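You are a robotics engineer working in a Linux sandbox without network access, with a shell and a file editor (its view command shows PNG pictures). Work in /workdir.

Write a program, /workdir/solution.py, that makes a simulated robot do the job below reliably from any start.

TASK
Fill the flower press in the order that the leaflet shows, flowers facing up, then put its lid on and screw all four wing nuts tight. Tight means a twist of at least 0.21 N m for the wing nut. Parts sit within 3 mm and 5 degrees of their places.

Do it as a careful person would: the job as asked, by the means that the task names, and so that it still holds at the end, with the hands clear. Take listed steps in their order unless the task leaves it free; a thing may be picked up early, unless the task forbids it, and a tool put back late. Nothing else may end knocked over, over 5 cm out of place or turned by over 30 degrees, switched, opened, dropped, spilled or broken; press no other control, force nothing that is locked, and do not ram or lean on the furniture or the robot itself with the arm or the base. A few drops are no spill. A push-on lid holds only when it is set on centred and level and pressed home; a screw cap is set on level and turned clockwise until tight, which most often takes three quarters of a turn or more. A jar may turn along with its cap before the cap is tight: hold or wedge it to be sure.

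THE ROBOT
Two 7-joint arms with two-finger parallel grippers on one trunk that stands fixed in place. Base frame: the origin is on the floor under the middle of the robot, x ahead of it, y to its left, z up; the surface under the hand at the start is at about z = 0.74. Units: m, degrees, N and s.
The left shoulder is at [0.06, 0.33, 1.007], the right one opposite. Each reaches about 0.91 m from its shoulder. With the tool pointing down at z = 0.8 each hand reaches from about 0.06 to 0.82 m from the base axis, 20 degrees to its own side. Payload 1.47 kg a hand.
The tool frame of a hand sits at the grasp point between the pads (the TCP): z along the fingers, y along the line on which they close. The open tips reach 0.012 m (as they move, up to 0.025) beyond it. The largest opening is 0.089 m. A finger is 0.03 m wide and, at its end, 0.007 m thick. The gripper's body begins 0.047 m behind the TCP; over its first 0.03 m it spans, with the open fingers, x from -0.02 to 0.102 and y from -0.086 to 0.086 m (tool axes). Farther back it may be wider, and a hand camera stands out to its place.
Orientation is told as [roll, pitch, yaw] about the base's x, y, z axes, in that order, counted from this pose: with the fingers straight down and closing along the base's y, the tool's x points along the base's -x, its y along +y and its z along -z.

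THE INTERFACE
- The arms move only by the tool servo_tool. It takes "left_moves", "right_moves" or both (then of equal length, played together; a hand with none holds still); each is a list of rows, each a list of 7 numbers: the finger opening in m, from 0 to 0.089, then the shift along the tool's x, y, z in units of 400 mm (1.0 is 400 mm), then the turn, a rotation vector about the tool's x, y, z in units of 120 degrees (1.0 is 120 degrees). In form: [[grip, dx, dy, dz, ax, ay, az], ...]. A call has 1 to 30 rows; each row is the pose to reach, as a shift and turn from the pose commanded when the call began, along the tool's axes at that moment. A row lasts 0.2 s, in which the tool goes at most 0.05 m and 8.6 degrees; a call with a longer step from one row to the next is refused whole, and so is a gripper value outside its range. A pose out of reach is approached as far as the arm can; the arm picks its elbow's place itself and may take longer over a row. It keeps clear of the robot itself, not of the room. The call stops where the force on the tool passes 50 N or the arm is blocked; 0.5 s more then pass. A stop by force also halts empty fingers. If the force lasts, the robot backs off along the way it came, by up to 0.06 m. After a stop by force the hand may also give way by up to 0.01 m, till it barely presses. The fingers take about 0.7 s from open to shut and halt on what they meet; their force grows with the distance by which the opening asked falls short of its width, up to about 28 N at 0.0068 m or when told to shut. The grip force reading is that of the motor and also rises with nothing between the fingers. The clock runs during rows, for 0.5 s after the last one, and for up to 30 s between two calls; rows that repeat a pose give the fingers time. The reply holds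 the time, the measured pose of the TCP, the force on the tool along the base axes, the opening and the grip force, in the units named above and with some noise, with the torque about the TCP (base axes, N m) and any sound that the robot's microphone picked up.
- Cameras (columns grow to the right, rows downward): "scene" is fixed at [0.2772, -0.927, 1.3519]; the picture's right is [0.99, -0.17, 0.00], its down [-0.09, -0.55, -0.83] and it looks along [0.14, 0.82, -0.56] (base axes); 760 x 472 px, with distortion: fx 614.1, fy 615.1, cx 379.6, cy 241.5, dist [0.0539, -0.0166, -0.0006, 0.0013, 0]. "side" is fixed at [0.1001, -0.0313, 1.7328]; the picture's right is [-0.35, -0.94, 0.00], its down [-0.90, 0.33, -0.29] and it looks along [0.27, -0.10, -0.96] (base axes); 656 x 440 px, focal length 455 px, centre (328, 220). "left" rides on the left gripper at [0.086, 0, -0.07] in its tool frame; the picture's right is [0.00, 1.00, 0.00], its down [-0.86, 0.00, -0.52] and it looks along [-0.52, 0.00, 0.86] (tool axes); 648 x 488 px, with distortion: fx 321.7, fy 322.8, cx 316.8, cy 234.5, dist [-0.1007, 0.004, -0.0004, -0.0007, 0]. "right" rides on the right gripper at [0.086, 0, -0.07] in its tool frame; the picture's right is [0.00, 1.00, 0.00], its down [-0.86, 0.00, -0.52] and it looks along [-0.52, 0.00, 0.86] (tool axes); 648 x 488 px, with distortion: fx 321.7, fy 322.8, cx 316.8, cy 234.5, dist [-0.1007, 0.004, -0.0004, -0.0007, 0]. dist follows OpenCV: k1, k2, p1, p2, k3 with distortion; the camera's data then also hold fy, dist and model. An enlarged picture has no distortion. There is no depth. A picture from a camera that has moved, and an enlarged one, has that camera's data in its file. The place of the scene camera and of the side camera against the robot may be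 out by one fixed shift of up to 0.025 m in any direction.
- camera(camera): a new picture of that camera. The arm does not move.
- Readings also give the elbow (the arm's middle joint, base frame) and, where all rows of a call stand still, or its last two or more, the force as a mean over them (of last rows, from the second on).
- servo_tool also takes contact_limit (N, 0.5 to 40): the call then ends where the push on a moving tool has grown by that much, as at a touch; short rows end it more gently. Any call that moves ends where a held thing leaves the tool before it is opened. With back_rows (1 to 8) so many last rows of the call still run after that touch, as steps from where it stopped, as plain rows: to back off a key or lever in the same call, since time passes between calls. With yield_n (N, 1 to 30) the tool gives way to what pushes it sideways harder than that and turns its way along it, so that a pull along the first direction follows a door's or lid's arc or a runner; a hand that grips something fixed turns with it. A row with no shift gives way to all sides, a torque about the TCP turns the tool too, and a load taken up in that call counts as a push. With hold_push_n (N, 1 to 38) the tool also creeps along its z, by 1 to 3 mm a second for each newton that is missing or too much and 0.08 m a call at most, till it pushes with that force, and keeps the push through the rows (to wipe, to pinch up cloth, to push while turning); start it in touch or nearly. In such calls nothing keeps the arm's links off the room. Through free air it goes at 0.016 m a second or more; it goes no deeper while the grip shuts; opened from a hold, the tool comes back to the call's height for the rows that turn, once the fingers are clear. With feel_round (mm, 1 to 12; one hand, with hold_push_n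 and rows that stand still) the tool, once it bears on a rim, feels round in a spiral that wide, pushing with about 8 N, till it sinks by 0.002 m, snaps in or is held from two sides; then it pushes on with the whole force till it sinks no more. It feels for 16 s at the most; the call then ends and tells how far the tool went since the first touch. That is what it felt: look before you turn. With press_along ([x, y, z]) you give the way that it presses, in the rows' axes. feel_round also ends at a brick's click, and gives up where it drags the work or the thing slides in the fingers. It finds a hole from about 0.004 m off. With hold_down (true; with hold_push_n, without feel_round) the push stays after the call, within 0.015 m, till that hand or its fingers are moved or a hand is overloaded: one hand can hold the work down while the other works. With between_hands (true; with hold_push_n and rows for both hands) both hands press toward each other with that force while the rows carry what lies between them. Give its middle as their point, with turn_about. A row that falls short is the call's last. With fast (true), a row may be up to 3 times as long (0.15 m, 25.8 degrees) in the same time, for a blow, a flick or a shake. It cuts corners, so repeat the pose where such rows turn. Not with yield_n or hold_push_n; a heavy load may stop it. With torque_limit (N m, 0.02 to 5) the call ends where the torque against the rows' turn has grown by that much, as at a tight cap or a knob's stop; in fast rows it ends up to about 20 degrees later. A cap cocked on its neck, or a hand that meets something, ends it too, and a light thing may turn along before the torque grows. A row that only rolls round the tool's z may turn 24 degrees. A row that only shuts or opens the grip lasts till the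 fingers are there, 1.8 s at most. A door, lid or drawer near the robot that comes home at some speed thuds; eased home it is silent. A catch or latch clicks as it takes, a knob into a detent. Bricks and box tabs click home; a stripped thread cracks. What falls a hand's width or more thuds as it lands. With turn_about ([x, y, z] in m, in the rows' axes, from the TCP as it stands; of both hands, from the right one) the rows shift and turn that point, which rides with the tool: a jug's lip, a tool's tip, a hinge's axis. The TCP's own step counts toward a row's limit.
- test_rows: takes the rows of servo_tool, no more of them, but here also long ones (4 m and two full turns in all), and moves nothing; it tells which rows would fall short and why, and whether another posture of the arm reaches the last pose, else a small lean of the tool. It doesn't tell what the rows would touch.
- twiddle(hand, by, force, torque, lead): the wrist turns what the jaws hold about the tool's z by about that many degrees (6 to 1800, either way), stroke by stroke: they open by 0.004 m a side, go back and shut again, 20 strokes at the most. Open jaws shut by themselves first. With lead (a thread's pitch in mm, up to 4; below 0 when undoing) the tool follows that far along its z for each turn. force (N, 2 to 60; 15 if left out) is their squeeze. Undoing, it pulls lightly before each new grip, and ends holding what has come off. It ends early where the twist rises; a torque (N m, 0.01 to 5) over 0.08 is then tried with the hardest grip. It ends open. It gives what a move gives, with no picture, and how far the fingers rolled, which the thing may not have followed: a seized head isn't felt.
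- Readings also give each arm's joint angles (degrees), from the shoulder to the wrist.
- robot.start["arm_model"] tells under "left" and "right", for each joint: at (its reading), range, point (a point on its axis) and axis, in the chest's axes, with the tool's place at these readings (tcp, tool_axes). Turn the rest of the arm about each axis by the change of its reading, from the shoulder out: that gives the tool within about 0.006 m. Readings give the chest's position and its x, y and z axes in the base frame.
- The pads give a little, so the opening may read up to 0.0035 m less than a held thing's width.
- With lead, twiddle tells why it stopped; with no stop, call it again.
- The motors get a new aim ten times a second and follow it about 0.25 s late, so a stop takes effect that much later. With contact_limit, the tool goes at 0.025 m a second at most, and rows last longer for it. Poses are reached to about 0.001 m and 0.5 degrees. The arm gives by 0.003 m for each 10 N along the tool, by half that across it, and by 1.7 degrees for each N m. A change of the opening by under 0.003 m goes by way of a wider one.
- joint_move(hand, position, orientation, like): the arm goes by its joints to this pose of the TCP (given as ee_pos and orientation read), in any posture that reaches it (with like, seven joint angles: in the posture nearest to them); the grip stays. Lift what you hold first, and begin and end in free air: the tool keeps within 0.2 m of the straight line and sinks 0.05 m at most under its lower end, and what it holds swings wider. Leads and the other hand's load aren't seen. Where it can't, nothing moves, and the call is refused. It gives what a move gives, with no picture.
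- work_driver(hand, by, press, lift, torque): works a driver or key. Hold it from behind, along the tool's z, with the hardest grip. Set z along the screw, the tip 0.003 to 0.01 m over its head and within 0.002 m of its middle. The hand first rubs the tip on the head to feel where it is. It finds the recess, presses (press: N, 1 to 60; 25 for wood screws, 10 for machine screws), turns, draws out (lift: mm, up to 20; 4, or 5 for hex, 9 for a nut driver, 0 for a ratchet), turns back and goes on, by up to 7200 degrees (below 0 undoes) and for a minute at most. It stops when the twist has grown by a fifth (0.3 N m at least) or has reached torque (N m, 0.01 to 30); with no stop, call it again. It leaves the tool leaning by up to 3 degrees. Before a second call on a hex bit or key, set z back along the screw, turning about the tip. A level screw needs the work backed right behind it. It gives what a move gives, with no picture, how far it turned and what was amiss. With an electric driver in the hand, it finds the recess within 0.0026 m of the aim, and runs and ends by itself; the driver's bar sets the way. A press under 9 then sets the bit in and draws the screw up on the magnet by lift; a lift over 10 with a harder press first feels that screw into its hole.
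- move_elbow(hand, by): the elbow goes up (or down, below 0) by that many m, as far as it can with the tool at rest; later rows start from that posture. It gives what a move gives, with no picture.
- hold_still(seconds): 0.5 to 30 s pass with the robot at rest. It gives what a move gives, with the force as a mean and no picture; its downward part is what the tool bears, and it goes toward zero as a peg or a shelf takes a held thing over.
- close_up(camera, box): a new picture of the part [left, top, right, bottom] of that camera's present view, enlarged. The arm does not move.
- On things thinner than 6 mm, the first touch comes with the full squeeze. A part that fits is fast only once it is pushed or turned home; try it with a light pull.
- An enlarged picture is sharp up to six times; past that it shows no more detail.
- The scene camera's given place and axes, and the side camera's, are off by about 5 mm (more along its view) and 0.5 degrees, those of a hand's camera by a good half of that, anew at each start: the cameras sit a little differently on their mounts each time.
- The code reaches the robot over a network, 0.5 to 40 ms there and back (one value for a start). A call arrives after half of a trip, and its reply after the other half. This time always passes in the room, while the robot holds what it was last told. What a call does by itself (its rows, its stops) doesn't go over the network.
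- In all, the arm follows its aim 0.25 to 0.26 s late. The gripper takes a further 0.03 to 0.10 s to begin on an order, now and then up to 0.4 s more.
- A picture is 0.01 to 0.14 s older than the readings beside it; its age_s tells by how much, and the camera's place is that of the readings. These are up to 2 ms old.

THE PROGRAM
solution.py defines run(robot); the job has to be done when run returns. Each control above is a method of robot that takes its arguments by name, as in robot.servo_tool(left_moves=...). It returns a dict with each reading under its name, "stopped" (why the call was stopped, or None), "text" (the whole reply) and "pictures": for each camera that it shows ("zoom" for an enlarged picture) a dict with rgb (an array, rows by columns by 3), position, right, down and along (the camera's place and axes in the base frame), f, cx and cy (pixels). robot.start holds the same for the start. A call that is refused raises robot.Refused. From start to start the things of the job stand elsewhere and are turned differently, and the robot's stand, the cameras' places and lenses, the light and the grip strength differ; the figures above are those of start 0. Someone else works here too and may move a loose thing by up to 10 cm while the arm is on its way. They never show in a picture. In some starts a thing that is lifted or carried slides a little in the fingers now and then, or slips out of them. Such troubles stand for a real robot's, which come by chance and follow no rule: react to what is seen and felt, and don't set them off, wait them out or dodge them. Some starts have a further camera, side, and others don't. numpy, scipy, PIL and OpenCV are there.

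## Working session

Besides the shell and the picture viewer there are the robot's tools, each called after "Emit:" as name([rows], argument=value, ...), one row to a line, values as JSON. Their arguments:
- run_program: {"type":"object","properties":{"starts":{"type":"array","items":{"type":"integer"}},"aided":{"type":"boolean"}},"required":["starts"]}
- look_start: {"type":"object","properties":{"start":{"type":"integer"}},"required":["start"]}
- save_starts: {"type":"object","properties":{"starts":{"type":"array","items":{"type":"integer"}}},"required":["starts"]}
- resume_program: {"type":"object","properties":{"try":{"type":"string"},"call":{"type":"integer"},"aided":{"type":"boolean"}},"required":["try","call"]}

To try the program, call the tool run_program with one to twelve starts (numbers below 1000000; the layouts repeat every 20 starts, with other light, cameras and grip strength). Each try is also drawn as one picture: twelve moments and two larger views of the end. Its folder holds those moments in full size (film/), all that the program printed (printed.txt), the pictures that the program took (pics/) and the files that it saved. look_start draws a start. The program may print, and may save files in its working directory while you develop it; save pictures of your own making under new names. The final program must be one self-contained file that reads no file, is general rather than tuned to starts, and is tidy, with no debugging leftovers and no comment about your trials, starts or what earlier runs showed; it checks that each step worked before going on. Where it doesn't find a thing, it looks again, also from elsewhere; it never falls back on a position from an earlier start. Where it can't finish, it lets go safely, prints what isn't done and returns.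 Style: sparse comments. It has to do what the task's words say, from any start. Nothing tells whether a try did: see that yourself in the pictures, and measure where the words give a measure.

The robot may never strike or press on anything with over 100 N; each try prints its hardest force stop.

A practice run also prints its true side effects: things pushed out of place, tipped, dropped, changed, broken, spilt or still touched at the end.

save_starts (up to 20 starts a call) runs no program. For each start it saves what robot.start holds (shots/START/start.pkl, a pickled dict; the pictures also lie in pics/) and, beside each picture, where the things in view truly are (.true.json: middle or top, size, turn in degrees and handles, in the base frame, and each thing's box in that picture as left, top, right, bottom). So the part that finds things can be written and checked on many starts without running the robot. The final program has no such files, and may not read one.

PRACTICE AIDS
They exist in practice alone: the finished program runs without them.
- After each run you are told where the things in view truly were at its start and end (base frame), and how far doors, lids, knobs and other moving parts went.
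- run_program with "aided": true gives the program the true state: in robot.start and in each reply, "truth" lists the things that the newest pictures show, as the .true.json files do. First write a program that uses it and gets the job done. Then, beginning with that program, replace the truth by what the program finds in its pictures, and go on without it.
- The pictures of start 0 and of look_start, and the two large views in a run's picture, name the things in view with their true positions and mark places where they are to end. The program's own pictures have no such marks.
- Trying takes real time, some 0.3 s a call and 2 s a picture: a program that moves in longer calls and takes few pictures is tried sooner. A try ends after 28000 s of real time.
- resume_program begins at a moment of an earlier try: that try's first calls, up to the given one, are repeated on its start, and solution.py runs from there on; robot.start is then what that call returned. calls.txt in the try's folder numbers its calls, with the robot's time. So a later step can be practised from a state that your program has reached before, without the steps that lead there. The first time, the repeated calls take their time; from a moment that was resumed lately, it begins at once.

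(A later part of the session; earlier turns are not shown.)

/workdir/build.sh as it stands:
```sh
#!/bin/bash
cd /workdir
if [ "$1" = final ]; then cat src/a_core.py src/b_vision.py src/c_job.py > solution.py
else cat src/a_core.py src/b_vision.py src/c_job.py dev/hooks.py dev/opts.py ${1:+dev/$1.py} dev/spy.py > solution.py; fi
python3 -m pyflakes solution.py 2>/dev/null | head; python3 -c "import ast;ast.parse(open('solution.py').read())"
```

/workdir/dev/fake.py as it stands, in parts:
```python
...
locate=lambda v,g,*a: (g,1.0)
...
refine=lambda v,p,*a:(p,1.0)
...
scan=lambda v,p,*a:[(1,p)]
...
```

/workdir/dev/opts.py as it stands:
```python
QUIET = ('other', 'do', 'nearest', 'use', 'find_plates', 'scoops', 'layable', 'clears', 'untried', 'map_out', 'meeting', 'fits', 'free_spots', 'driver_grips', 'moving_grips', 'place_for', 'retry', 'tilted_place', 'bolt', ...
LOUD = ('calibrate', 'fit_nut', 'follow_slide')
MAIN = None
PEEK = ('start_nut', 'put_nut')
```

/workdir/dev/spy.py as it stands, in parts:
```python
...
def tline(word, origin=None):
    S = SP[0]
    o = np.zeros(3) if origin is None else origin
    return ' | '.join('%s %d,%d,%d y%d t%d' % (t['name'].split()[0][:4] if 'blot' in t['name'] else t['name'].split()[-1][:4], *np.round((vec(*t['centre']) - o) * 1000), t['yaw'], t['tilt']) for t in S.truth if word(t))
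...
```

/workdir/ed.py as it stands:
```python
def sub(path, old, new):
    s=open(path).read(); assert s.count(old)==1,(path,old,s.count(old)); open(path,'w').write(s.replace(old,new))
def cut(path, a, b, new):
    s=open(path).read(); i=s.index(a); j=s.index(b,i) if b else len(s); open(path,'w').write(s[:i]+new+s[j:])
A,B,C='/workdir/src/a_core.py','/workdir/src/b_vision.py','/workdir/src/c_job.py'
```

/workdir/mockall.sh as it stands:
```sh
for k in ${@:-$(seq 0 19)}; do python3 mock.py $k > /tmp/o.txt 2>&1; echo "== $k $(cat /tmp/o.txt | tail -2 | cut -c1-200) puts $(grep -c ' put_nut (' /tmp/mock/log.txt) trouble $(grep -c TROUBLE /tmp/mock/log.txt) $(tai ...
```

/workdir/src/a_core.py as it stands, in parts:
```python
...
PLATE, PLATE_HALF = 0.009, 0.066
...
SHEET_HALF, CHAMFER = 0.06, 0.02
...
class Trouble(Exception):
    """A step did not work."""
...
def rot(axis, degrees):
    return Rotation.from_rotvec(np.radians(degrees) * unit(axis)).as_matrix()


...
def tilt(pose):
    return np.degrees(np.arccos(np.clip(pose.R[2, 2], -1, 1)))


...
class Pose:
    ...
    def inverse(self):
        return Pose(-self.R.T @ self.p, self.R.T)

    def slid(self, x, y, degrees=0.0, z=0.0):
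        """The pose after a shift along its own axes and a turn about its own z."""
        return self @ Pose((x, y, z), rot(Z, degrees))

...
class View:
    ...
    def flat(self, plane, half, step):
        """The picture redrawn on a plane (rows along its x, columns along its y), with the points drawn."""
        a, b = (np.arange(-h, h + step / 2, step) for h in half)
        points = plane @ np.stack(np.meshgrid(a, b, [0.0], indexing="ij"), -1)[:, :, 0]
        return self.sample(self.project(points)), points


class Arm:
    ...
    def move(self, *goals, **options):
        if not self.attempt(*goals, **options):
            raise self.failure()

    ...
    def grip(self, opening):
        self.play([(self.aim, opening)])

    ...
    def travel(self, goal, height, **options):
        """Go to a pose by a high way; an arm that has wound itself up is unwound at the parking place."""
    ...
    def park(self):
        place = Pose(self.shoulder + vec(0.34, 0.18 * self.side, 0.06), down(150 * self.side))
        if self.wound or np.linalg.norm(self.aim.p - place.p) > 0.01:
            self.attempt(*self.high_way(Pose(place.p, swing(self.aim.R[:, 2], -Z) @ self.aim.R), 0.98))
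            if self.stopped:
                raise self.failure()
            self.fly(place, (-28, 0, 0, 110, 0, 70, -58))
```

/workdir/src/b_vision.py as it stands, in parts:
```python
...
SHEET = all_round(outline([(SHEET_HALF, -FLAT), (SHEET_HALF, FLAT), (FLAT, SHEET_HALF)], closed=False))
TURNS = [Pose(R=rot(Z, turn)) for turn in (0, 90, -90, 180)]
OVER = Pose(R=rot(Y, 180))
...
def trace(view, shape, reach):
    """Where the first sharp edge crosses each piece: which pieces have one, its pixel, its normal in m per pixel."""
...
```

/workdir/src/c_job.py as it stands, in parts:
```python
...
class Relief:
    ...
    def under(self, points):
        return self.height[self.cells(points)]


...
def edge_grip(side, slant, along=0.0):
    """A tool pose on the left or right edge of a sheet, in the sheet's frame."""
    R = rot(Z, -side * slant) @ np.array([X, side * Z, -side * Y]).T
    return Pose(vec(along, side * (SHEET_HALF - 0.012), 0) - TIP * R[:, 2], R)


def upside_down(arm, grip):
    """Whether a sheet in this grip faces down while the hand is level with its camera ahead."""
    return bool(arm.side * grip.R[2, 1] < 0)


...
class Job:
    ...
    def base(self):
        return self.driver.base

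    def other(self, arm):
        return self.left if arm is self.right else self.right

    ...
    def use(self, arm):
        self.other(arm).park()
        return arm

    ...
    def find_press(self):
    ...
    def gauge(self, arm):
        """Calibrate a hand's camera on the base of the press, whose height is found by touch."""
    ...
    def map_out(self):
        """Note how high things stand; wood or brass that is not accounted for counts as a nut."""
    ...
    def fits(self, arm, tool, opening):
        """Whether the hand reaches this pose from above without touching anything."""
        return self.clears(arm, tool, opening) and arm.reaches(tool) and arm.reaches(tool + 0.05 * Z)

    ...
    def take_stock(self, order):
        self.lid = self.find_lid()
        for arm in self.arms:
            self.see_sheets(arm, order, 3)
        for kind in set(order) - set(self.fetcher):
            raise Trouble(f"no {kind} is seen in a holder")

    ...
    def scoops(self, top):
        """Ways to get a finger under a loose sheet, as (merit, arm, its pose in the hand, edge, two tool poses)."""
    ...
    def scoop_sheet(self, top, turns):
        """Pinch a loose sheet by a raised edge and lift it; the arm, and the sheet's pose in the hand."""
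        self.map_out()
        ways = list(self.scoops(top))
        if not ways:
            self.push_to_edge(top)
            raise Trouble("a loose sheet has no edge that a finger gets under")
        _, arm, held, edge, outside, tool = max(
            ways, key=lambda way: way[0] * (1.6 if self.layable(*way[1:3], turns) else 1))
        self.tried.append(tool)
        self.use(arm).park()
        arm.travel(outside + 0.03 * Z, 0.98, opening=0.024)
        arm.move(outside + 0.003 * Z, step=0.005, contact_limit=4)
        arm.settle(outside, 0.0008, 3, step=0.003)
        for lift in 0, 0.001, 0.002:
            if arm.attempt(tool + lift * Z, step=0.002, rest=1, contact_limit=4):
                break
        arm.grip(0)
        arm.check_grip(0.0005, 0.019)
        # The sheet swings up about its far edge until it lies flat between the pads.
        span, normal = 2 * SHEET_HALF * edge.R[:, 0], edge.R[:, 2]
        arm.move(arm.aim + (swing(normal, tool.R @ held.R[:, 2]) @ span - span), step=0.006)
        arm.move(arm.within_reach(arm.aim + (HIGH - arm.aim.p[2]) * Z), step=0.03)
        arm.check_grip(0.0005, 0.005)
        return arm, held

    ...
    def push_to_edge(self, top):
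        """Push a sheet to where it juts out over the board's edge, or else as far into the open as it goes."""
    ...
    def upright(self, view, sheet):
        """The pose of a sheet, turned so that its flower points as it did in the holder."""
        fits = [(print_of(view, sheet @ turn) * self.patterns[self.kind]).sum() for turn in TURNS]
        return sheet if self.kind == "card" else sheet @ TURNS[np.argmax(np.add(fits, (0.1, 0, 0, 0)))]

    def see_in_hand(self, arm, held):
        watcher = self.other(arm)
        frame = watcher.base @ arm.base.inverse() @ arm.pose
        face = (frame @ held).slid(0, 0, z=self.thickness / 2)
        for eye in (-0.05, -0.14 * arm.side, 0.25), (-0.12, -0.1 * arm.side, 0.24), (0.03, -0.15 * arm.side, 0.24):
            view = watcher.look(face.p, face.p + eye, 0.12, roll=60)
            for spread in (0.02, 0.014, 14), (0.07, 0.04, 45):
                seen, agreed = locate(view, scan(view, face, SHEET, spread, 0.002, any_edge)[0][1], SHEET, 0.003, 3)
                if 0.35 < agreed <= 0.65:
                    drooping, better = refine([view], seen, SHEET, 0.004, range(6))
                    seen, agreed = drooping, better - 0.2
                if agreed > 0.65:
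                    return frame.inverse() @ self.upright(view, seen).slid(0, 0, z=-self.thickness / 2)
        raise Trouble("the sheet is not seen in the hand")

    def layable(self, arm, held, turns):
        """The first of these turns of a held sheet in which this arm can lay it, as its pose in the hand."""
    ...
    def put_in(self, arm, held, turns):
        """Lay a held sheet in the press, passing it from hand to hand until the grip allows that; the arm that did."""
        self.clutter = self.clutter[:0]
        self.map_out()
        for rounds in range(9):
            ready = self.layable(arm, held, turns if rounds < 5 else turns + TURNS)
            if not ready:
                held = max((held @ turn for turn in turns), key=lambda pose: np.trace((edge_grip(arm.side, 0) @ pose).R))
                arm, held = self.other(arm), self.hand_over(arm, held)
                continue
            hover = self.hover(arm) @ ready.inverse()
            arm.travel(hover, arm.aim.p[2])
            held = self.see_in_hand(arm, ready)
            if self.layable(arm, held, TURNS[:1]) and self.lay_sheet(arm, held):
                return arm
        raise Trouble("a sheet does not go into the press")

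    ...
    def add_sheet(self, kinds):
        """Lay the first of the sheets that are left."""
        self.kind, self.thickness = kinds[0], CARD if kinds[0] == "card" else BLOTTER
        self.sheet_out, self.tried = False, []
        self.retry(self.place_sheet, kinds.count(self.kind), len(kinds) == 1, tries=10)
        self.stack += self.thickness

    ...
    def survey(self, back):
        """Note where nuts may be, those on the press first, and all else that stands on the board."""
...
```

```bash
cd /workdir && python3 - <<'E'
from ed import *
cut(C,'''                seen, agreed = locate(view, scan(view, face''','''        raise Trouble("the sheet is not seen''','''                flat = locate(view, scan(view, face, SHEET, spread, 0.002, any_edge)[0][1], SHEET, 0.003, 3)
                drooping = refine([view], flat[0], SHEET, 0.004, range(6))
                for (seen, agreed), needed in (flat, 0.65), (drooping, 0.85):
                    if agreed > needed:
                        return frame.inverse() @ self.upright(view, seen).slid(0, 0, z=-self.thickness / 2)
''')
sub(C,'''        for rounds in range(9):
            ready = self.layable(arm, held, turns if rounds < 5 else turns + TURNS)
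            if not ready:
                held = max((held @ turn for turn in turns), key=lambda pose: np.trace((edge_grip(arm.side, 0) @ pose).R))
''','''        for rounds in range(11):
            ready = self.layable(arm, held, turns if rounds < 7 else turns + TURNS)
            if not ready:
                held = held @ max(turns, key=lambda turn: np.trace((edge_grip(arm.side, 0) @ held @ turn).R))
''')
cut(C,'''        self.map_out()
        ways = list(self.scoops(top))''','''        self.tried.append(tool)
        self.use(arm).park()''','''        def worth(merit, arm, held, *_):
            if all(upside_down(arm, (held @ turn).inverse()) for turn in turns):
                return 0.8 * merit
            return 1.6 * merit if self.layable(arm, held, turns) else merit

        self.map_out()
        ways = list(self.scoops(top))
        if not ways:
            self.push_to_edge(top)
            raise Trouble("a loose sheet has no edge that a finger gets under")
        _, arm, held, edge, outside, tool = max(ways, key=lambda way: worth(*way))
''')
E
cat > dev/hand.py <<'E'
# practice: hand-over chains, and sheets set down by my own code where no edge is raised
MODE = []
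_att = Arm.attempt
def attempt(s, *goals, **k):
    r = _att(s, *goals, **k)
    if SP[0].tag in ('hand_over', 'let_go', 'scoop_sheet', 'put_in', 'rub'): log('       att', s.name, r, fmt(goals[-1]), 'err', np.round((s.pose.p - goals[-1].p) * 1000, 1), SP[0].q(s.name), 'w %.1f' % (1000 * s.width), 'F', s.force)
    return r
Arm.attempt = attempt
_put0 = Job.put_in
def put_in(job, arm, held, turns):
    mode = MODE.pop() if MODE else None
    if isinstance(mode, Pose):
        got = []; log('SCRAMBLE', fmt(mode))
        job.upright = lambda view, sheet: sheet
        job.lay_sheet = lambda arm, held: got.append(held) or True
        try: arm = _put0(job, arm, held, [mode])
        finally: del job.upright, job.lay_sheet
        held = got[0] @ mode.inverse(); log('SCRAMBLED')
    elif mode:
        s = arm.side; job.clutter = mode[1]; job.map_out()
        face = np.concatenate([k * SHEET[:, 0] for k in np.linspace(0, 1.1, 14)])
        for n in range(30000):
            c = Pose((RNG[0].uniform(-.1, .08), RNG[0].uniform(-.34, .34), -PLATE), rot(Z, RNG[0].uniform(-80, 80)))
            ground = job.relief.under(c @ face); share = np.mean(ground > -PLATE)
            if not (share == 0 if mode[0] == 'flat' and n < 20000 else ground.max() < .0025 and .03 < share < .35): continue
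            tool = arm.base @ c.slid(0, -s * SHEET_HALF, z=0.002 + .01 * (share > 0)) @ Pose(R=rot(X, 32 * s)) @ Pose((0, s * SHEET_HALF, 0.002)) @ held.inverse()
            if all(job.fits(arm, tool.slid(0, 0, z=z) + -0.004 * Z, 0.03) for z in (0, -.04)):
                log('SETDOWN', mode[0], share, fmt(c))
                arm.travel(tool + 0.03 * Z, 1.0); arm.move(tool, step=.005); arm.grip(0.012); arm.move(arm.aim.slid(0, 0, z=-.04), step=.02)
                raise Trouble('own set-down')
        log('NO SPOT')
    return _put0(job, arm, held, turns)
Job.put_in = put_in
_scoop0 = Job.scoop_sheet
def scoop_sheet(job, top, turns):
    c = job.base @ top.p
    log('   LOOSE rel', np.round(top.p * 1000), 'yaw %.0f tilt %.0f' % (top.yaw, tilt(top)), '| truth', tline(lambda t: np.linalg.norm(t['centre'] - c) < .02, job.base.p))
    return _scoop0(job, top, turns)
Job.scoop_sheet = scoop_sheet
RNG = []
def MAIN(robot):
    job = Job(robot); rng = np.random.default_rng(int(abs(sum(robot.start['left_ee_pos']) * 1e4))); RNG[:] = [rng]
    job.find_press()
    for arm in job.driver, job.other(job.driver): job.gauge(arm)
    order = ['card', 'pansy', 'card', 'fern', 'card', 'marigold']
    job.take_stock(order); job.survey(0.02); clutter = job.clutter
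    n = rng.choice([2, 3])
    for k in range(n + 1):
        if k == 1: MODE[:] = [(TURNS[1:] + [OVER @ t for t in TURNS])[rng.integers(7)]]
        if k == n: MODE[:] = [(rng.choice(['flat', 'flat', 'lid']), clutter)]
        job.add_sheet(order[k:])
E
cat mock.py | head -80; cat dev/fake.py
```

```text
import pickle,sys,json,glob,numpy as np,os,runpy
from scipy.spatial.transform import Rotation as Rot
D=np.diag([-1.,1,-1])
class Refused(Exception): pass
class Mock:
    Refused=Refused
    def __init__(s,k):
        s.start=pickle.load(open(f'/workdir/shots/{k}/start.pkl','rb')); s.t=0
        th={}
        for f in glob.glob(f'/workdir/shots/{k}/pics/*.true.json'):
            for t in json.load(open(f))['things']: th[(t['name'],tuple(t['centre']))]=t
        s.start['truth']=list(th.values()); s.st={}
        for n in ('left','right'): s.st[n]=[np.array(s.start[n+'_ee_pos']),D.copy(),0.089,s.start[n+'_joint angles'][-1]]
    def reply(s,pics=None):
        r=dict(s.start); r['time']=s.t; r['pictures']=pics or {}; r['text']=''
        for n,(p,R,w,q7) in s.st.items():
            r[n+'_ee_pos']=p; r[n+'_orientation']=Rot.from_matrix(R@D).as_euler('xyz',degrees=True); r[n+'_width']=max(w,0.0028); r[n+'_joint angles']=[0]*6+[q7]
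        return r
    def servo_tool(s,**kw):
        for n in s.st:
            rows=kw.get(n+'_moves')
            if rows:
                assert 1<=len(rows)<=30; p0,R0,_,q7=s.st[n]; p,R=p0,R0; sg=1 if n=='left' else -1
                az=lambda p,R: np.degrees(np.arctan2(*(p-0.247*R[:,2]-[0.06,0.33*sg,0])[1::-1]))
                for r in rows:
                    assert 0<=r[0]<=0.089
                    p1=p0+R0@np.array(r[1:4])*0.4; R1=R0@Rot.from_rotvec(np.radians(r[4:])*120).as_matrix()
                    rv=np.degrees(Rot.from_matrix(R.T@R1).as_rotvec())
                    assert np.linalg.norm(p1-p)<0.0501 and (np.linalg.norm(rv)<8.6 or (np.linalg.norm(rv[:2])<0.01 and abs(rv[2])<24)),(p1-p,rv)
                    q7-=sg*(rv[2]+az(p1,R1)-az(p,R)); p,R=p1,R1; s.t+=0.2
                s.st[n]=[p,R,r[0],q7]
        s.t+=0.5; r=s.reply()
        if kw.get('contact_limit')==3 : r['stopped']='touch'
        r['right_moment']=[0,0,0.4]
        return r
    def camera(s,camera):
        p=dict(s.start['pictures'][camera]); P,R=s.st[camera][:2]; p['position']=P+R@[.086,0,-.07]; p['right'],p['down'],p['along']=R[:,1],R@[-.856,0,-.517],R@[-.517,0,.856]
        return dict(stopped=None,text='',truth=s.start['truth'],pictures={camera:p})
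    def close_up(s,camera,box):
        assert 0<=box[0]<box[2]<=648 and 0<=box[1]<box[3]<=488,box
        return dict(stopped=None,text='',truth=s.start['truth'],pictures={'zoom':s.start['pictures'][camera]})
    def joint_move(s,hand,position,orientation,like):
        s.st[hand][:2]=np.array(position),Rot.from_euler('xyz',orientation,degrees=True).as_matrix()@D; s.st[hand][3]=like[-1]; s.t+=3; return s.reply()
    def hold_still(s,seconds): s.t+=seconds; return s.reply()
if __name__=='__main__':
    os.makedirs('/tmp/mock',exist_ok=True); os.chdir('/tmp/mock')
    for k in sys.argv[1:]:
        G={}; exec(compile(open('/workdir/solution.py').read(),'/workdir/solution.py','exec'),G); M=Mock(int(k)); G['M']=M
        exec(open('/workdir/dev/fake.py').read(),G); G['run'](M)
TT=M.start['truth']; _C=vec(*things(TT,'base')[0]['centre']); _C[2]=0.757
find_base=lambda v,*a: (1,Pose(_C))
print_of=lambda v,s: np.zeros(3)
calibrate=lambda v,b,d: (Pose(),Pose(_C))
read_leaflet=lambda v,b: ('pansy','fern','marigold')
_GONE=[]
find_sheets=lambda v,a,s: [(t['name'].split()[0].replace('corrugated','card'),Pose(t['centre'],STANDING.R)) for t in TT if t['tilt']>80 and 'nut' not in t['name'] and abs(t['centre'][1]-a.p[1])<.2 and all(np.linalg.norm(t['centre']-g)>.02 for g in _GONE)]
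_pl=Job.pluck_sheet
def _pluck(s,arm,sheet): _GONE.append(sheet.p); return _pl(s,arm,sheet)
Job.pluck_sheet=_pluck
locate=lambda v,g,*a: (g,1.0)
_kind=[None]; kind_of=lambda v,s:_kind[0] or 'wood'
refine=lambda v,p,*a:(p,1.0)
_l=things(TT,'lid')[0]; _rg=np.random.default_rng(int(_C[0]*1000)); _LO=[0]
def hunt(v,shape,edge,area,spread,count,guess=None):
    if shape is RIM: return [(1.0,Pose((*_l['centre'][:2],.757),rot(Z,_l['yaw']+90)))]
    if guess: return [(1.0,guess)]
    a=_rg.uniform(0,360); t=_rg.choice([0,12,12]); y=.27 if edge is card_edge else -.2
    return [(1.0,Pose(_C+(.05,y,-.007+t*.001),rot(rot(Z,a)@X,t)@rot(Z,_rg.uniform(0,90))))]
clutter_round=lambda *a: np.zeros((0,3))
_ps=Job.add_sheet
def _place(s,kinds): _kind[0]=kinds[0]; _ps(s,kinds); _kind[0]=None
Job.add_sheet=_place
along_bar=lambda v,p:p
_lio=Job.lid_is_on; _lc=[0]
def _lid_on(s): _lio(s); _lc[0]+=1; return _lc[0]>1
Job.lid_is_on=_lid_on
def _nut(t):
    R=rot(Z,t['yaw'])
    if t['tilt']>45: R=min((R@rot(Z,f)@rot(X,t['tilt']) for f in (0,180)),key=lambda R:R[0,2])
    return Pose(vec(*t['centre'])-R@NUT_MIDDLE,R)
_N=[_nut(t) for t in things(TT,'nut')]
def _disc(p,r): g=np.mgrid[-r:r+1,-r:r+1].reshape(2,-1).T; g=g[np.hypot(*g.T)<=r]; return p+np.c_[g,0*g[:,0]]/1000
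def _box(p,a,b): g=np.mgrid[-a:a+1:2,-b:b+1:2].reshape(2,-1).T; return p+np.c_[g,0*g[:,0]]/1000
_H=[_box(_C+(x,y,0),10,25) for x,y in [(-.12,.325),(-.045,.325),(.03,.325),(.0345,-.175),(-.0405,-.315),(-.1155,-.19)]]+[_box(_C,67,67)]
_flip=[0]
def brass_spots(v,plane,*a): return [(0.9,n@NUT_MIDDLE) for n in _N]
def warm_points(*a): return np.concatenate([_disc(n@NUT_MIDDLE,12) for n in _N]+_H)
colour_balance=lambda *a:1.0
follow_slide=lambda v,t,h,s:(h,1.0)
scan=lambda v,p,*a:[(1,p)]
def fit_nut(v,spot,b): n=min(_N,key=lambda n:np.linalg.norm(n.p-spot)); _L[0]=n; return n,0.9
_L=[0]
_pn=Job.put_nut
def _put(s,arm,held,place,o):
    _N.remove(_L[0]); _N.append(Pose(place.p*(1,1,0)+(0,0,.748),rot(Z,place.yaw)) if tilt(place)<45 else Pose(place.p*(1,1,0)+(0,0,.7573),rot(Z,heading(place.R[:,2])+90)@rot(X,119))); return _pn(s,arm,held,place,o)
Job.put_nut=_put
Arm.check_grip=lambda *a:None
_sn=Job.start_nut
_ON=[]
nut_on_bolt=lambda v,b,c: 33.0 if any(np.linalg.norm((b@vec(c[0]*.053,c[1]*.053,.031))-p)<.01 for p in _ON) else None
def _start(s,*a): _sn(s,*a); _N.remove(_L[0]); _ON.append(a[1]); return True
Job.start_nut=_start
# clearance of the carry
_cs=Job.carry_sheet
def _carry(s,arm,held):
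    rec=[]; pl=Arm.play
    def play(a,steps,**k): rec.extend(steps); return pl(a,steps,**k)
    Arm.play=play
    try: r=_cs(s,arm,held)
    finally: Arm.play=pl
    if not rec: return r
    rest=[vec(*t['centre']) for t in TT if t['tilt']>80 and 'nut' not in t['name'] and all(np.linalg.norm(t['centre']-h)>.02 for h in _GONE)]
    def dist(P): return min([np.linalg.norm(np.maximum(np.abs(P-c)-(0.0015,.06,.06),0),axis=1).min() for c in rest]+[1])
    hp=hand_points(0.003)
    log('   CARRY hand-sheet %.0f sheet-sheet %.0f hand z %.0f sheet z %s stretch %.3f'%(1000*min(dist(p@hp) for p,_ in rec),1000*min(dist(p@held@SHEET[:,0]) for p,_ in rec),1000*min((p@hp)[:,2].min()-.748 for p,_ in rec),[int(1000*((p@held@SHEET[:,0])[:,2].min()-.748)) for p,_ in rec[::3]],max(arm.stretch(p) for p,_ in rec)))
    return r
Job.carry_sheet=_carry
```

```bash
cd /workdir && sed -i "s/'meeting', /'meeting', 'next_grips', /" dev/opts.py && ./build.sh hand && time bash mockall.sh 0 1 3 10 && grep -E "SETDOWN|NO SPOT|SCRAMBLE|push|EXC|TROUBLE| rub " /tmp/mock/log{0,1,3,10}.txt | cut -c1-220 | head -60
```

```text
== 0  puts 0 trouble 5 END t631 real 4 calls 326
== 1  puts 0 trouble 8 END t714 real 5 calls 376
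== 3  puts 0 trouble 2 END t660 real 3 calls 336
== 10  puts 0 trouble 8 END t798 real 53 calls 425
/tmp/mock/log0.txt:SCRAMBLE P(0.0,0.0,0.0|127.3,127.3,0.0)
/tmp/mock/log0.txt:SCRAMBLED
/tmp/mock/log0.txt:SETDOWN flat 0.0 P(49.8,-294.9,-9.0|0.0,0.0,22.1)
/tmp/mock/log0.txt:TROUBLE in put_in own set-down q [ 0  0  0  0  0  0 32] [  0   0   0   0   0   0 -58]
/tmp/mock/log0.txt:TROUBLE in place_sheet own set-down q [ 0  0  0  0  0  0 32] [  0   0   0   0   0   0 -58]
/tmp/mock/log0.txt:    #284 t559 push_to_edge (P(50.0,270.0,-7.0|0.0,0.0,37.1)) -> None
/tmp/mock/log0.txt:TROUBLE in scoop_sheet a loose sheet has no edge that a finger gets under q [  0   0   0   0   0   0 -58] [   0    0    0    0    0    0 -101]
/tmp/mock/log0.txt:TROUBLE in retrieve_sheet a loose sheet has no edge that a finger gets under q [  0   0   0   0   0   0 -58] [   0    0    0    0    0    0 -101]
/tmp/mock/log0.txt:TROUBLE in place_sheet a loose sheet has no edge that a finger gets under q [  0   0   0   0   0   0 -58] [   0    0    0    0    0    0 -101]
/tmp/mock/log1.txt:SCRAMBLE P(0.0,0.0,0.0|-127.3,127.3,-0.0)
/tmp/mock/log1.txt:SCRAMBLED
/tmp/mock/log1.txt:SETDOWN flat 0.0 P(68.2,-278.1,-9.0|0.0,0.0,39.2)
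/tmp/mock/log1.txt:TROUBLE in put_in own set-down q [ 0  0  0  0  0  0 35] [  0   0   0   0   0   0 -58]
/tmp/mock/log1.txt:TROUBLE in place_sheet own set-down q [ 0  0  0  0  0  0 35] [  0   0   0   0   0   0 -58]
/tmp/mock/log1.txt:    #295 t578 push_to_edge (P(50.0,270.0,-7.0|0.0,0.0,9.6)) -> None
/tmp/mock/log1.txt:TROUBLE in scoop_sheet a loose sheet has no edge that a finger gets under q [  0   0   0   0   0   0 -58] [  0   0   0   0   0   0 -29]
/tmp/mock/log1.txt:TROUBLE in retrieve_sheet a loose sheet has no edge that a finger gets under q [  0   0   0   0   0   0 -58] [  0   0   0   0   0   0 -29]
/tmp/mock/log1.txt:TROUBLE in place_sheet a loose sheet has no edge that a finger gets under q [  0   0   0   0   0   0 -58] [  0   0   0   0   0   0 -29]
/tmp/mock/log1.txt:    #321 t615 push_to_edge (P(50.0,270.0,-7.0|0.0,0.0,75.8)) -> None
/tmp/mock/log1.txt:TROUBLE in scoop_sheet a loose sheet has no edge that a finger gets under q [  0   0   0   0   0   0 -58] [  0   0   0   0   0   0 -29]
/tmp/mock/log1.txt:TROUBLE in retrieve_sheet a loose sheet has no edge that a finger gets under q [  0   0   0   0   0   0 -58] [  0   0   0   0   0   0 -29]
/tmp/mock/log1.txt:TROUBLE in place_sheet a loose sheet has no edge that a finger gets under q [  0   0   0   0   0   0 -58] [  0   0   0   0   0   0 -29]
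/tmp/mock/log3.txt:SCRAMBLE P(0.0,0.0,0.0|180.0,0.0,0.0)
/tmp/mock/log3.txt:SCRAMBLED
/tmp/mock/log3.txt:SETDOWN flat 0.05519480519480519 P(-99.7,151.5,-9.0|0.0,0.0,-20.3)
/tmp/mock/log3.txt:TROUBLE in put_in own set-down q [  0   0   0   0   0   0 -35] [  0   0   0   0   0   0 -58]
/tmp/mock/log3.txt:TROUBLE in place_sheet own set-down q [  0   0   0   0   0   0 -35] [  0   0   0   0   0   0 -58]
/tmp/mock/log10.txt:SCRAMBLE P(0.0,0.0,0.0|0.0,0.0,180.0)
/tmp/mock/log10.txt:SCRAMBLED
/tmp/mock/log10.txt:SETDOWN flat 0.0 P(-98.0,178.2,-9.0|0.0,0.0,-7.8)
/tmp/mock/log10.txt:TROUBLE in put_in own set-down q [  0   0   0   0   0   0 -58] [ 0  0  0  0  0  0 -1]
/tmp/mock/log10.txt:TROUBLE in place_sheet own set-down q [  0   0   0   0   0   0 -58] [ 0  0  0  0  0  0 -1]
/tmp/mock/log10.txt:      #336 t649 rub (right P(680.0,-299.2,774.2|127.3,127.3,0.0) [-0.   -0.18  0.  ] 0.06) -> None
/tmp/mock/log10.txt:     #336 t649 push (P(50.0,-200.0,-7.0|0.0,0.0,9.6) [-0.    -0.175  0.   ]) -> True
/tmp/mock/log10.txt:    #336 t649 push_to_edge (P(50.0,-200.0,-7.0|0.0,0.0,9.6)) -> None
/tmp/mock/log10.txt:TROUBLE in scoop_sheet a loose sheet has no edge that a finger gets under q [  0   0   0   0   0   0 -58] [   0    0    0    0    0    0 -106]
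/tmp/mock/log10.txt:TROUBLE in retrieve_sheet a loose sheet has no edge that a finger gets under q [  0   0   0   0   0   0 -58] [   0    0    0    0    0    0 -106]
/tmp/mock/log10.txt:TROUBLE in place_sheet a loose sheet has no edge that a finger gets under q [  0   0   0   0   0   0 -58] [   0    0    0    0    0    0 -106]
/tmp/mock/log10.txt:      #369 t702 rub (right P(680.0,-297.0,774.2|127.3,127.3,0.0) [-0.   -0.18  0.  ] 0.06) -> None
/tmp/mock/log10.txt:     #369 t702 push (P(50.0,-200.0,-7.0|0.0,0.0,75.8) [-0.    -0.175  0.   ]) -> True
/tmp/mock/log10.txt:    #369 t702 push_to_edge (P(50.0,-200.0,-7.0|0.0,0.0,75.8)) -> None
/tmp/mock/log10.txt:TROUBLE in scoop_sheet a loose sheet has no edge that a finger gets under q [  0   0   0   0   0   0 -58] [   0    0    0    0    0    0 -105]
/tmp/mock/log10.txt:TROUBLE in retrieve_sheet a loose sheet has no edge that a finger gets under q [  0   0   0   0   0   0 -58] [   0    0    0    0    0    0 -105]
/tmp/mock/log10.txt:TROUBLE in place_sheet a loose sheet has no edge that a finger gets under q [  0   0   0   0   0   0 -58] [   0    0    0    0    0    0 -105]
real	1m6.734s
user	1m6.952s
sys	0m0.408s
```

```bash
cd /workdir && ./build.sh hand
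```

```text
(no output)
```

Emit:
run_program(starts=[181,190,191,194,100,183], aided=true)

```text
start 181: the program ran to its end; ended at 1317 s after 664 calls; force stops 0; side effects: none; picture: runs/038_start181/film.png
truly, at the start (base frame, m): corrugated card middle [0.51, 0.24, 0.808], turned -90.0 degrees; pansy blotter middle [0.664, -0.26, 0.808], turned -90.0 degrees; corrugated card middle [0.585, 0.24, 0.808], turned -90.0 degrees; fern blotter middle [0.589, -0.4, 0.808], turned -90.0 degrees; corrugated card middle [0.66, 0.24, 0.808], turned -90.0 degrees; marigold blotter middle [0.514, -0.275, 0.808], turned -90.0 degrees; flower press lid middle [0.65, 0.083, 0.76], turned -90.0 degrees; wing nut middle [0.54, 0.308, 0.756], turned -47.0 degrees; wing nut middle [0.759, 0.092, 0.756], turned -174.0 degrees; wing nut middle [0.731, -0.151, 0.756], turned 39.0 degrees; wing nut middle [0.515, 0.035, 0.756], turned -75.0 degrees; flower press base middle [0.63, -0.085, 0.768], turned -90.0 degrees; flower press drawing board middle [0.62, -0.085, 0.75], turned -90.0 degrees
truly, at the end (base frame, m): corrugated card middle [0.509, 0.24, 0.808], turned -90.0 degrees; pansy blotter middle [0.63, -0.087, 0.761], turned -90.0 degrees; corrugated card middle [0.629, -0.086, 0.763], turned -90.0 degrees; fern blotter middle [0.676, -0.402, 0.749], turned -166.0 degrees; corrugated card middle [0.631, -0.087, 0.758], turned -90.0 degrees; marigold blotter middle [0.516, -0.275, 0.808], turned -90.0 degrees; flower press lid middle [0.65, 0.083, 0.76], turned -90.0 degrees; wing nut middle [0.539, 0.308, 0.756], turned -47.0 degrees; wing nut middle [0.759, 0.093, 0.756], turned -174.0 degrees; wing nut middle [0.731, -0.15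, 0.756], turned 39.0 degrees; wing nut middle [0.515, 0.035, 0.756], turned -75.0 degrees; flower press base middle [0.63, -0.085, 0.768], turned -90.0 degrees; flower press drawing board middle [0.62, -0.085, 0.75], turned -90.0 degrees
EXC 
             ~^^^^^^^^^
  File "solution.py", line 1855, in scoop_sheet
    return _scoop0(job, top, turns)
  File "solution.py", line 1118, in scoop_sheet
    raise Trouble("a loose sheet has no edge that a finger gets under")
<run_path>.Trouble: a loose sheet has no edge that a finger gets under

start 190: the program ran to its end; ended at 1515 s after 741 calls; force stops 0; side effects: none; picture: runs/038_start190/film.png
truly, at the start (base frame, m): corrugated card middle [0.51, 0.14, 0.808], turned -90.0 degrees; pansy blotter middle [0.665, -0.36, 0.808], turned -90.0 degrees; corrugated card middle [0.585, 0.14, 0.808], turned -90.0 degrees; fern blotter middle [0.59, -0.5, 0.808], turned -90.0 degrees; corrugated card middle [0.66, 0.14, 0.808], turned -90.0 degrees; marigold blotter middle [0.515, -0.375, 0.808], turned -90.0 degrees; flower press lid middle [0.69, -0.019, 0.76], turned 99.0 degrees; wing nut middle [0.701, -0.302, 0.756], turned -156.0 degrees; wing nut middle [0.557, -0.341, 0.756], turned -37.0 degrees; wing nut middle [0.448, -0.105, 0.748], turned -153.0 degrees; wing nut middle [0.565, -0.286, 0.756], turned 71.0 degrees; flower press base middle [0.63, -0.185, 0.768], turned -90.0 degrees; flower press drawing board middle [0.62, -0.185, 0.75], turned -90.0 degrees; flower press leaflet middle [0.919, -0.105, 0.873], turned -86.0 degrees
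truly, at the end (base frame, m): corrugated card middle [0.509, 0.14, 0.808], turned -90.0 degrees; pansy blotter middle [0.63, -0.184, 0.761], turned -90.0 degrees; corrugated card middle [0.63, -0.186, 0.763], turned -90.0 degrees; fern blotter middle [0.537, -0.019, 0.749], turned -80.0 degrees; corrugated card middle [0.631, -0.187, 0.758], turned -91.0 degrees; marigold blotter middle [0.516, -0.375, 0.808], turned -90.0 degrees; flower press lid middle [0.686, -0.026, 0.76], turned 97.0 degrees; wing nut middle [0.701, -0.302, 0.756], turned -156.0 degrees; wing nut middle [0.557, -0.341, 0.756], turned -37.0 degrees; wing nut middle [0.448, -0.105, 0.748], turned -153.0 degrees; wing nut middle [0.565, -0.286, 0.756], turned 71.0 degrees; flower press drawing board middle [0.62, -0.185, 0.75], turned -90.0 degrees; flower press base middle [0.63, -0.185, 0.768], turned -90.0 degrees
EXC 
             ~^^^^^^^^^
  File "solution.py", line 1855, in scoop_sheet
    return _scoop0(job, top, turns)
  File "solution.py", line 1118, in scoop_sheet
    raise Trouble("a loose sheet has no edge that a finger gets under")
<run_path>.Trouble: a loose sheet has no edge that a finger gets under

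start 191: the program ran to its end; ended at 958 s after 508 calls; force stops 0; side effects: none; picture: runs/038_start191/film.png
truly, at the start (base frame, m): corrugated card middle [0.51, 0.19, 0.808], turned -90.0 degrees; pansy blotter middle [0.664, -0.31, 0.808], turned -90.0 degrees; corrugated card middle [0.585, 0.19, 0.808], turned -90.0 degrees; fern blotter middle [0.589, -0.45, 0.808], turned -90.0 degrees; corrugated card middle [0.66, 0.19, 0.808], turned -90.0 degrees; marigold blotter middle [0.514, -0.325, 0.808], turned -90.0 degrees; flower press lid middle [0.65, 0.033, 0.76], turned -90.0 degrees; wing nut middle [0.53, -0.048, 0.756], turned -41.0 degrees; wing nut middle [0.576, -0.339, 0.756], turned -35.0 degrees; wing nut middle [0.448, -0.231, 0.748], turned -139.0 degrees; wing nut middle [0.477, 0.118, 0.756], turned -103.0 degrees; flower press base middle [0.63, -0.135, 0.768], turned -90.0 degrees; flower press drawing board middle [0.62, -0.135, 0.75], turned -90.0 degrees
truly, at the end (base frame, m): corrugated card middle [0.51, 0.19, 0.808], turned -90.0 degrees; pansy blotter middle [0.629, -0.134, 0.761], turned 89.0 degrees; corrugated card middle [0.585, 0.19, 0.808], turned -90.0 degrees; fern blotter middle [0.589, -0.45, 0.808], turned -90.0 degrees; corrugated card middle [0.63, -0.136, 0.758], turned -91.0 degrees; marigold blotter middle [0.514, -0.325, 0.808], turned -90.0 degrees; flower press lid middle [0.65, 0.033, 0.76], turned -90.0 degrees; wing nut middle [0.53, -0.048, 0.756], turned -41.0 degrees; wing nut middle [0.576, -0.339, 0.756], turned -35.0 degrees; wing nut middle [0.448, -0.231, 0.748], turned -139.0 degrees; wing nut middle [0.477, 0.118, 0.756], turned -103.0 degrees; flower press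 base middle [0.63, -0.135, 0.768], turned -90.0 degrees; flower press drawing board middle [0.62, -0.135, 0.75], turned -90.0 degrees; flower press leaflet middle [0.906, -0.246, 0.873], turned -95.0 degrees
EXC ^^^^^^^^^^^^^^^^^^^^^^^^^^^^^^^^^
  File "solution.py", line 1899, in g
    try: r = f(*a, **k)
             ~^^^^^^^^^
  File "solution.py", line 1331, in see_top
    raise Trouble(f"the {self.kind} does not lie face up in the press")
<run_path>.Trouble: the pansy does not lie face up in the press

start 194: the program ran to its end; ended at 582 s after 290 calls; force stops 0; side effects: none; picture: runs/038_start194/film.png
truly, at the start (base frame, m): corrugated card middle [0.51, 0.19, 0.808], turned -90.0 degrees; pansy blotter middle [0.665, -0.31, 0.808], turned -90.0 degrees; corrugated card middle [0.585, 0.19, 0.808], turned -90.0 degrees; fern blotter middle [0.59, -0.45, 0.808], turned -90.0 degrees; corrugated card middle [0.66, 0.19, 0.808], turned -90.0 degrees; marigold blotter middle [0.515, -0.325, 0.808], turned -90.0 degrees; flower press lid middle [0.621, 0.038, 0.76], turned 12.0 degrees; wing nut middle [0.724, -0.102, 0.756], turned -142.0 degrees; wing nut middle [0.757, -0.05, 0.756], turned -38.0 degrees; wing nut middle [0.444, -0.341, 0.748], turned 129.0 degrees; wing nut middle [0.462, 0.092, 0.749], turned 59.0 degrees; flower press base middle [0.63, -0.135, 0.768], turned -90.0 degrees; flower press drawing board middle [0.62, -0.135, 0.75], turned -90.0 degrees
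truly, at the end (base frame, m): corrugated card middle [0.51, 0.19, 0.808], turned -90.0 degrees; pansy blotter middle [0.63, -0.137, 0.761], turned -89.0 degrees; corrugated card middle [0.629, -0.137, 0.764], turned -90.0 degrees; fern blotter middle [0.59, -0.45, 0.808], turned -90.0 degrees; corrugated card middle [0.63, -0.137, 0.758], turned -90.0 degrees; marigold blotter middle [0.515, -0.325, 0.808], turned -90.0 degrees; flower press lid middle [0.621, 0.038, 0.76], turned 12.0 degrees; wing nut middle [0.724, -0.102, 0.756], turned -142.0 degrees; wing nut middle [0.757, -0.05, 0.756], turned -38.0 degrees; wing nut middle [0.444, -0.341, 0.748], turned 129.0 degrees; wing nut middle [0.462, 0.092, 0.748], turned 59.0 degrees; flower press base middle [0.63, -0.136, 0.768], turned -90.0 degrees; flower press drawing board middle [0.62, -0.135, 0.75], turned -90.0 degrees; flower press leaflet middle [0.922, -0.118, 0.873], turned -80.0 degrees

start 100: the program ran to its end; ended at 1163 s after 637 calls; force stops 0; side effects: none; picture: runs/038_start100/film.png
truly, at the start (base frame, m): corrugated card middle [0.36, 0.14, 0.808], turned -90.0 degrees; pansy blotter middle [0.514, -0.36, 0.808], turned -90.0 degrees; corrugated card middle [0.435, 0.14, 0.808], turned -90.0 degrees; fern blotter middle [0.439, -0.5, 0.808], turned -90.0 degrees; corrugated card middle [0.51, 0.14, 0.808], turned -90.0 degrees; marigold blotter middle [0.364, -0.375, 0.808], turned -90.0 degrees; flower press lid middle [0.5, -0.017, 0.76], turned -90.0 degrees; wing nut middle [0.484, -0.317, 0.756], turned 111.0 degrees; wing nut middle [0.605, -0.035, 0.756], turned -135.0 degrees; wing nut middle [0.356, 0.052, 0.756], turned -106.0 degrees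; wing nut middle [0.419, -0.291, 0.756], turned 136.0 degrees; flower press base middle [0.48, -0.185, 0.768], turned -90.0 degrees; flower press drawing board middle [0.47, -0.185, 0.75], turned -90.0 degrees; flower press leaflet middle [0.771, -0.114, 0.873], turned -92.0 degrees
truly, at the end (base frame, m): corrugated card middle [0.36, 0.14, 0.808], turned -90.0 degrees; pansy blotter middle [0.48, -0.187, 0.761], turned -89.0 degrees; corrugated card middle [0.478, -0.186, 0.764], turned -90.0 degrees; fern blotter middle [0.411, -0.025, 0.756], turned -130.0 degrees; corrugated card middle [0.48, -0.187, 0.758], turned -90.0 degrees; marigold blotter middle [0.365, -0.375, 0.808], turned -90.0 degrees; flower press lid middle [0.5, -0.017, 0.76], turned -90.0 degrees; wing nut middle [0.484, -0.317, 0.756], turned 111.0 degrees; wing nut middle [0.605, -0.035, 0.756], turned -135.0 degrees; wing nut middle [0.356, 0.052, 0.756], turned -106.0 degrees; wing nut middle [0.419, -0.291, 0.756], turned 136.0 degrees
EXC 
             ~^^^^^^^^^
  File "solution.py", line 1855, in scoop_sheet
    return _scoop0(job, top, turns)
  File "solution.py", line 1118, in scoop_sheet
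    raise Trouble("a loose sheet has no edge that a finger gets under")
<run_path>.Trouble: a loose sheet has no edge that a finger gets under

start 183: the program ran to its end; ended at 1050 s after 572 calls; force stops 0; side effects: none; picture: runs/038_start183/film.png
truly, at the start (base frame, m): corrugated card middle [0.46, 0.09, 0.808], turned -90.0 degrees; pansy blotter middle [0.614, -0.41, 0.808], turned -90.0 degrees; corrugated card middle [0.535, 0.09, 0.808], turned -90.0 degrees; fern blotter middle [0.539, -0.55, 0.808], turned -90.0 degrees; corrugated card middle [0.61, 0.09, 0.808], turned -90.0 degrees; marigold blotter middle [0.464, -0.425, 0.808], turned -90.0 degrees; flower press lid middle [0.6, -0.067, 0.76], turned -90.0 degrees; wing nut middle [0.641, 0.084, 0.756], turned -68.0 degrees; wing nut middle [0.674, -0.386, 0.756], turned -91.0 degrees; wing nut middle [0.484, -0.312, 0.756], turned -54.0 degrees; wing nut middle [0.683, -0.231, 0.756], turned 164.0 degrees; flower press base middle [0.58, -0.235, 0.768], turned -90.0 degrees; flower press drawing board middle [0.57, -0.235, 0.75], turned -90.0 degrees; flower press leaflet middle [0.86, -0.294, 0.873], turned -87.0 degrees
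truly, at the end (base frame, m): corrugated card middle [0.46, 0.09, 0.808], turned -90.0 degrees; pansy blotter middle [0.58, -0.234, 0.761], turned 90.0 degrees; corrugated card middle [0.535, 0.09, 0.808], turned -90.0 degrees; fern blotter middle [0.539, -0.55, 0.808], turned -90.0 degrees; corrugated card middle [0.58, -0.236, 0.758], turned -90.0 degrees; marigold blotter middle [0.464, -0.425, 0.808], turned -90.0 degrees; flower press lid middle [0.6, -0.067, 0.76], turned -90.0 degrees; wing nut middle [0.641, 0.084, 0.756], turned -68.0 degrees; wing nut middle [0.674, -0.386, 0.756], turned -90.0 degrees; wing nut middle [0.484, -0.312, 0.756], turned -54.0 degrees; wing nut middle [0.683, -0.231, 0.756], turned 164.0 degrees; flower press base middle [0.58, -0.235, 0.768], turned -90.0 degrees; flower press drawing board middle [0.57, -0.235, 0.75], turned -90.0 degrees; flower press leaflet middle [0.86, -0.294, 0.873], turned -87.0 degrees
EXC ^^^^^^^^^^^^^^^^^^^^^^^^^^^^^^^^^
  File "solution.py", line 1899, in g
    try: r = f(*a, **k)
             ~^^^^^^^^^
  File "solution.py", line 1331, in see_top
    raise Trouble(f"the {self.kind} does not lie face up in the press")
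<run_path>.Trouble: the pansy does not lie face up in the press
```

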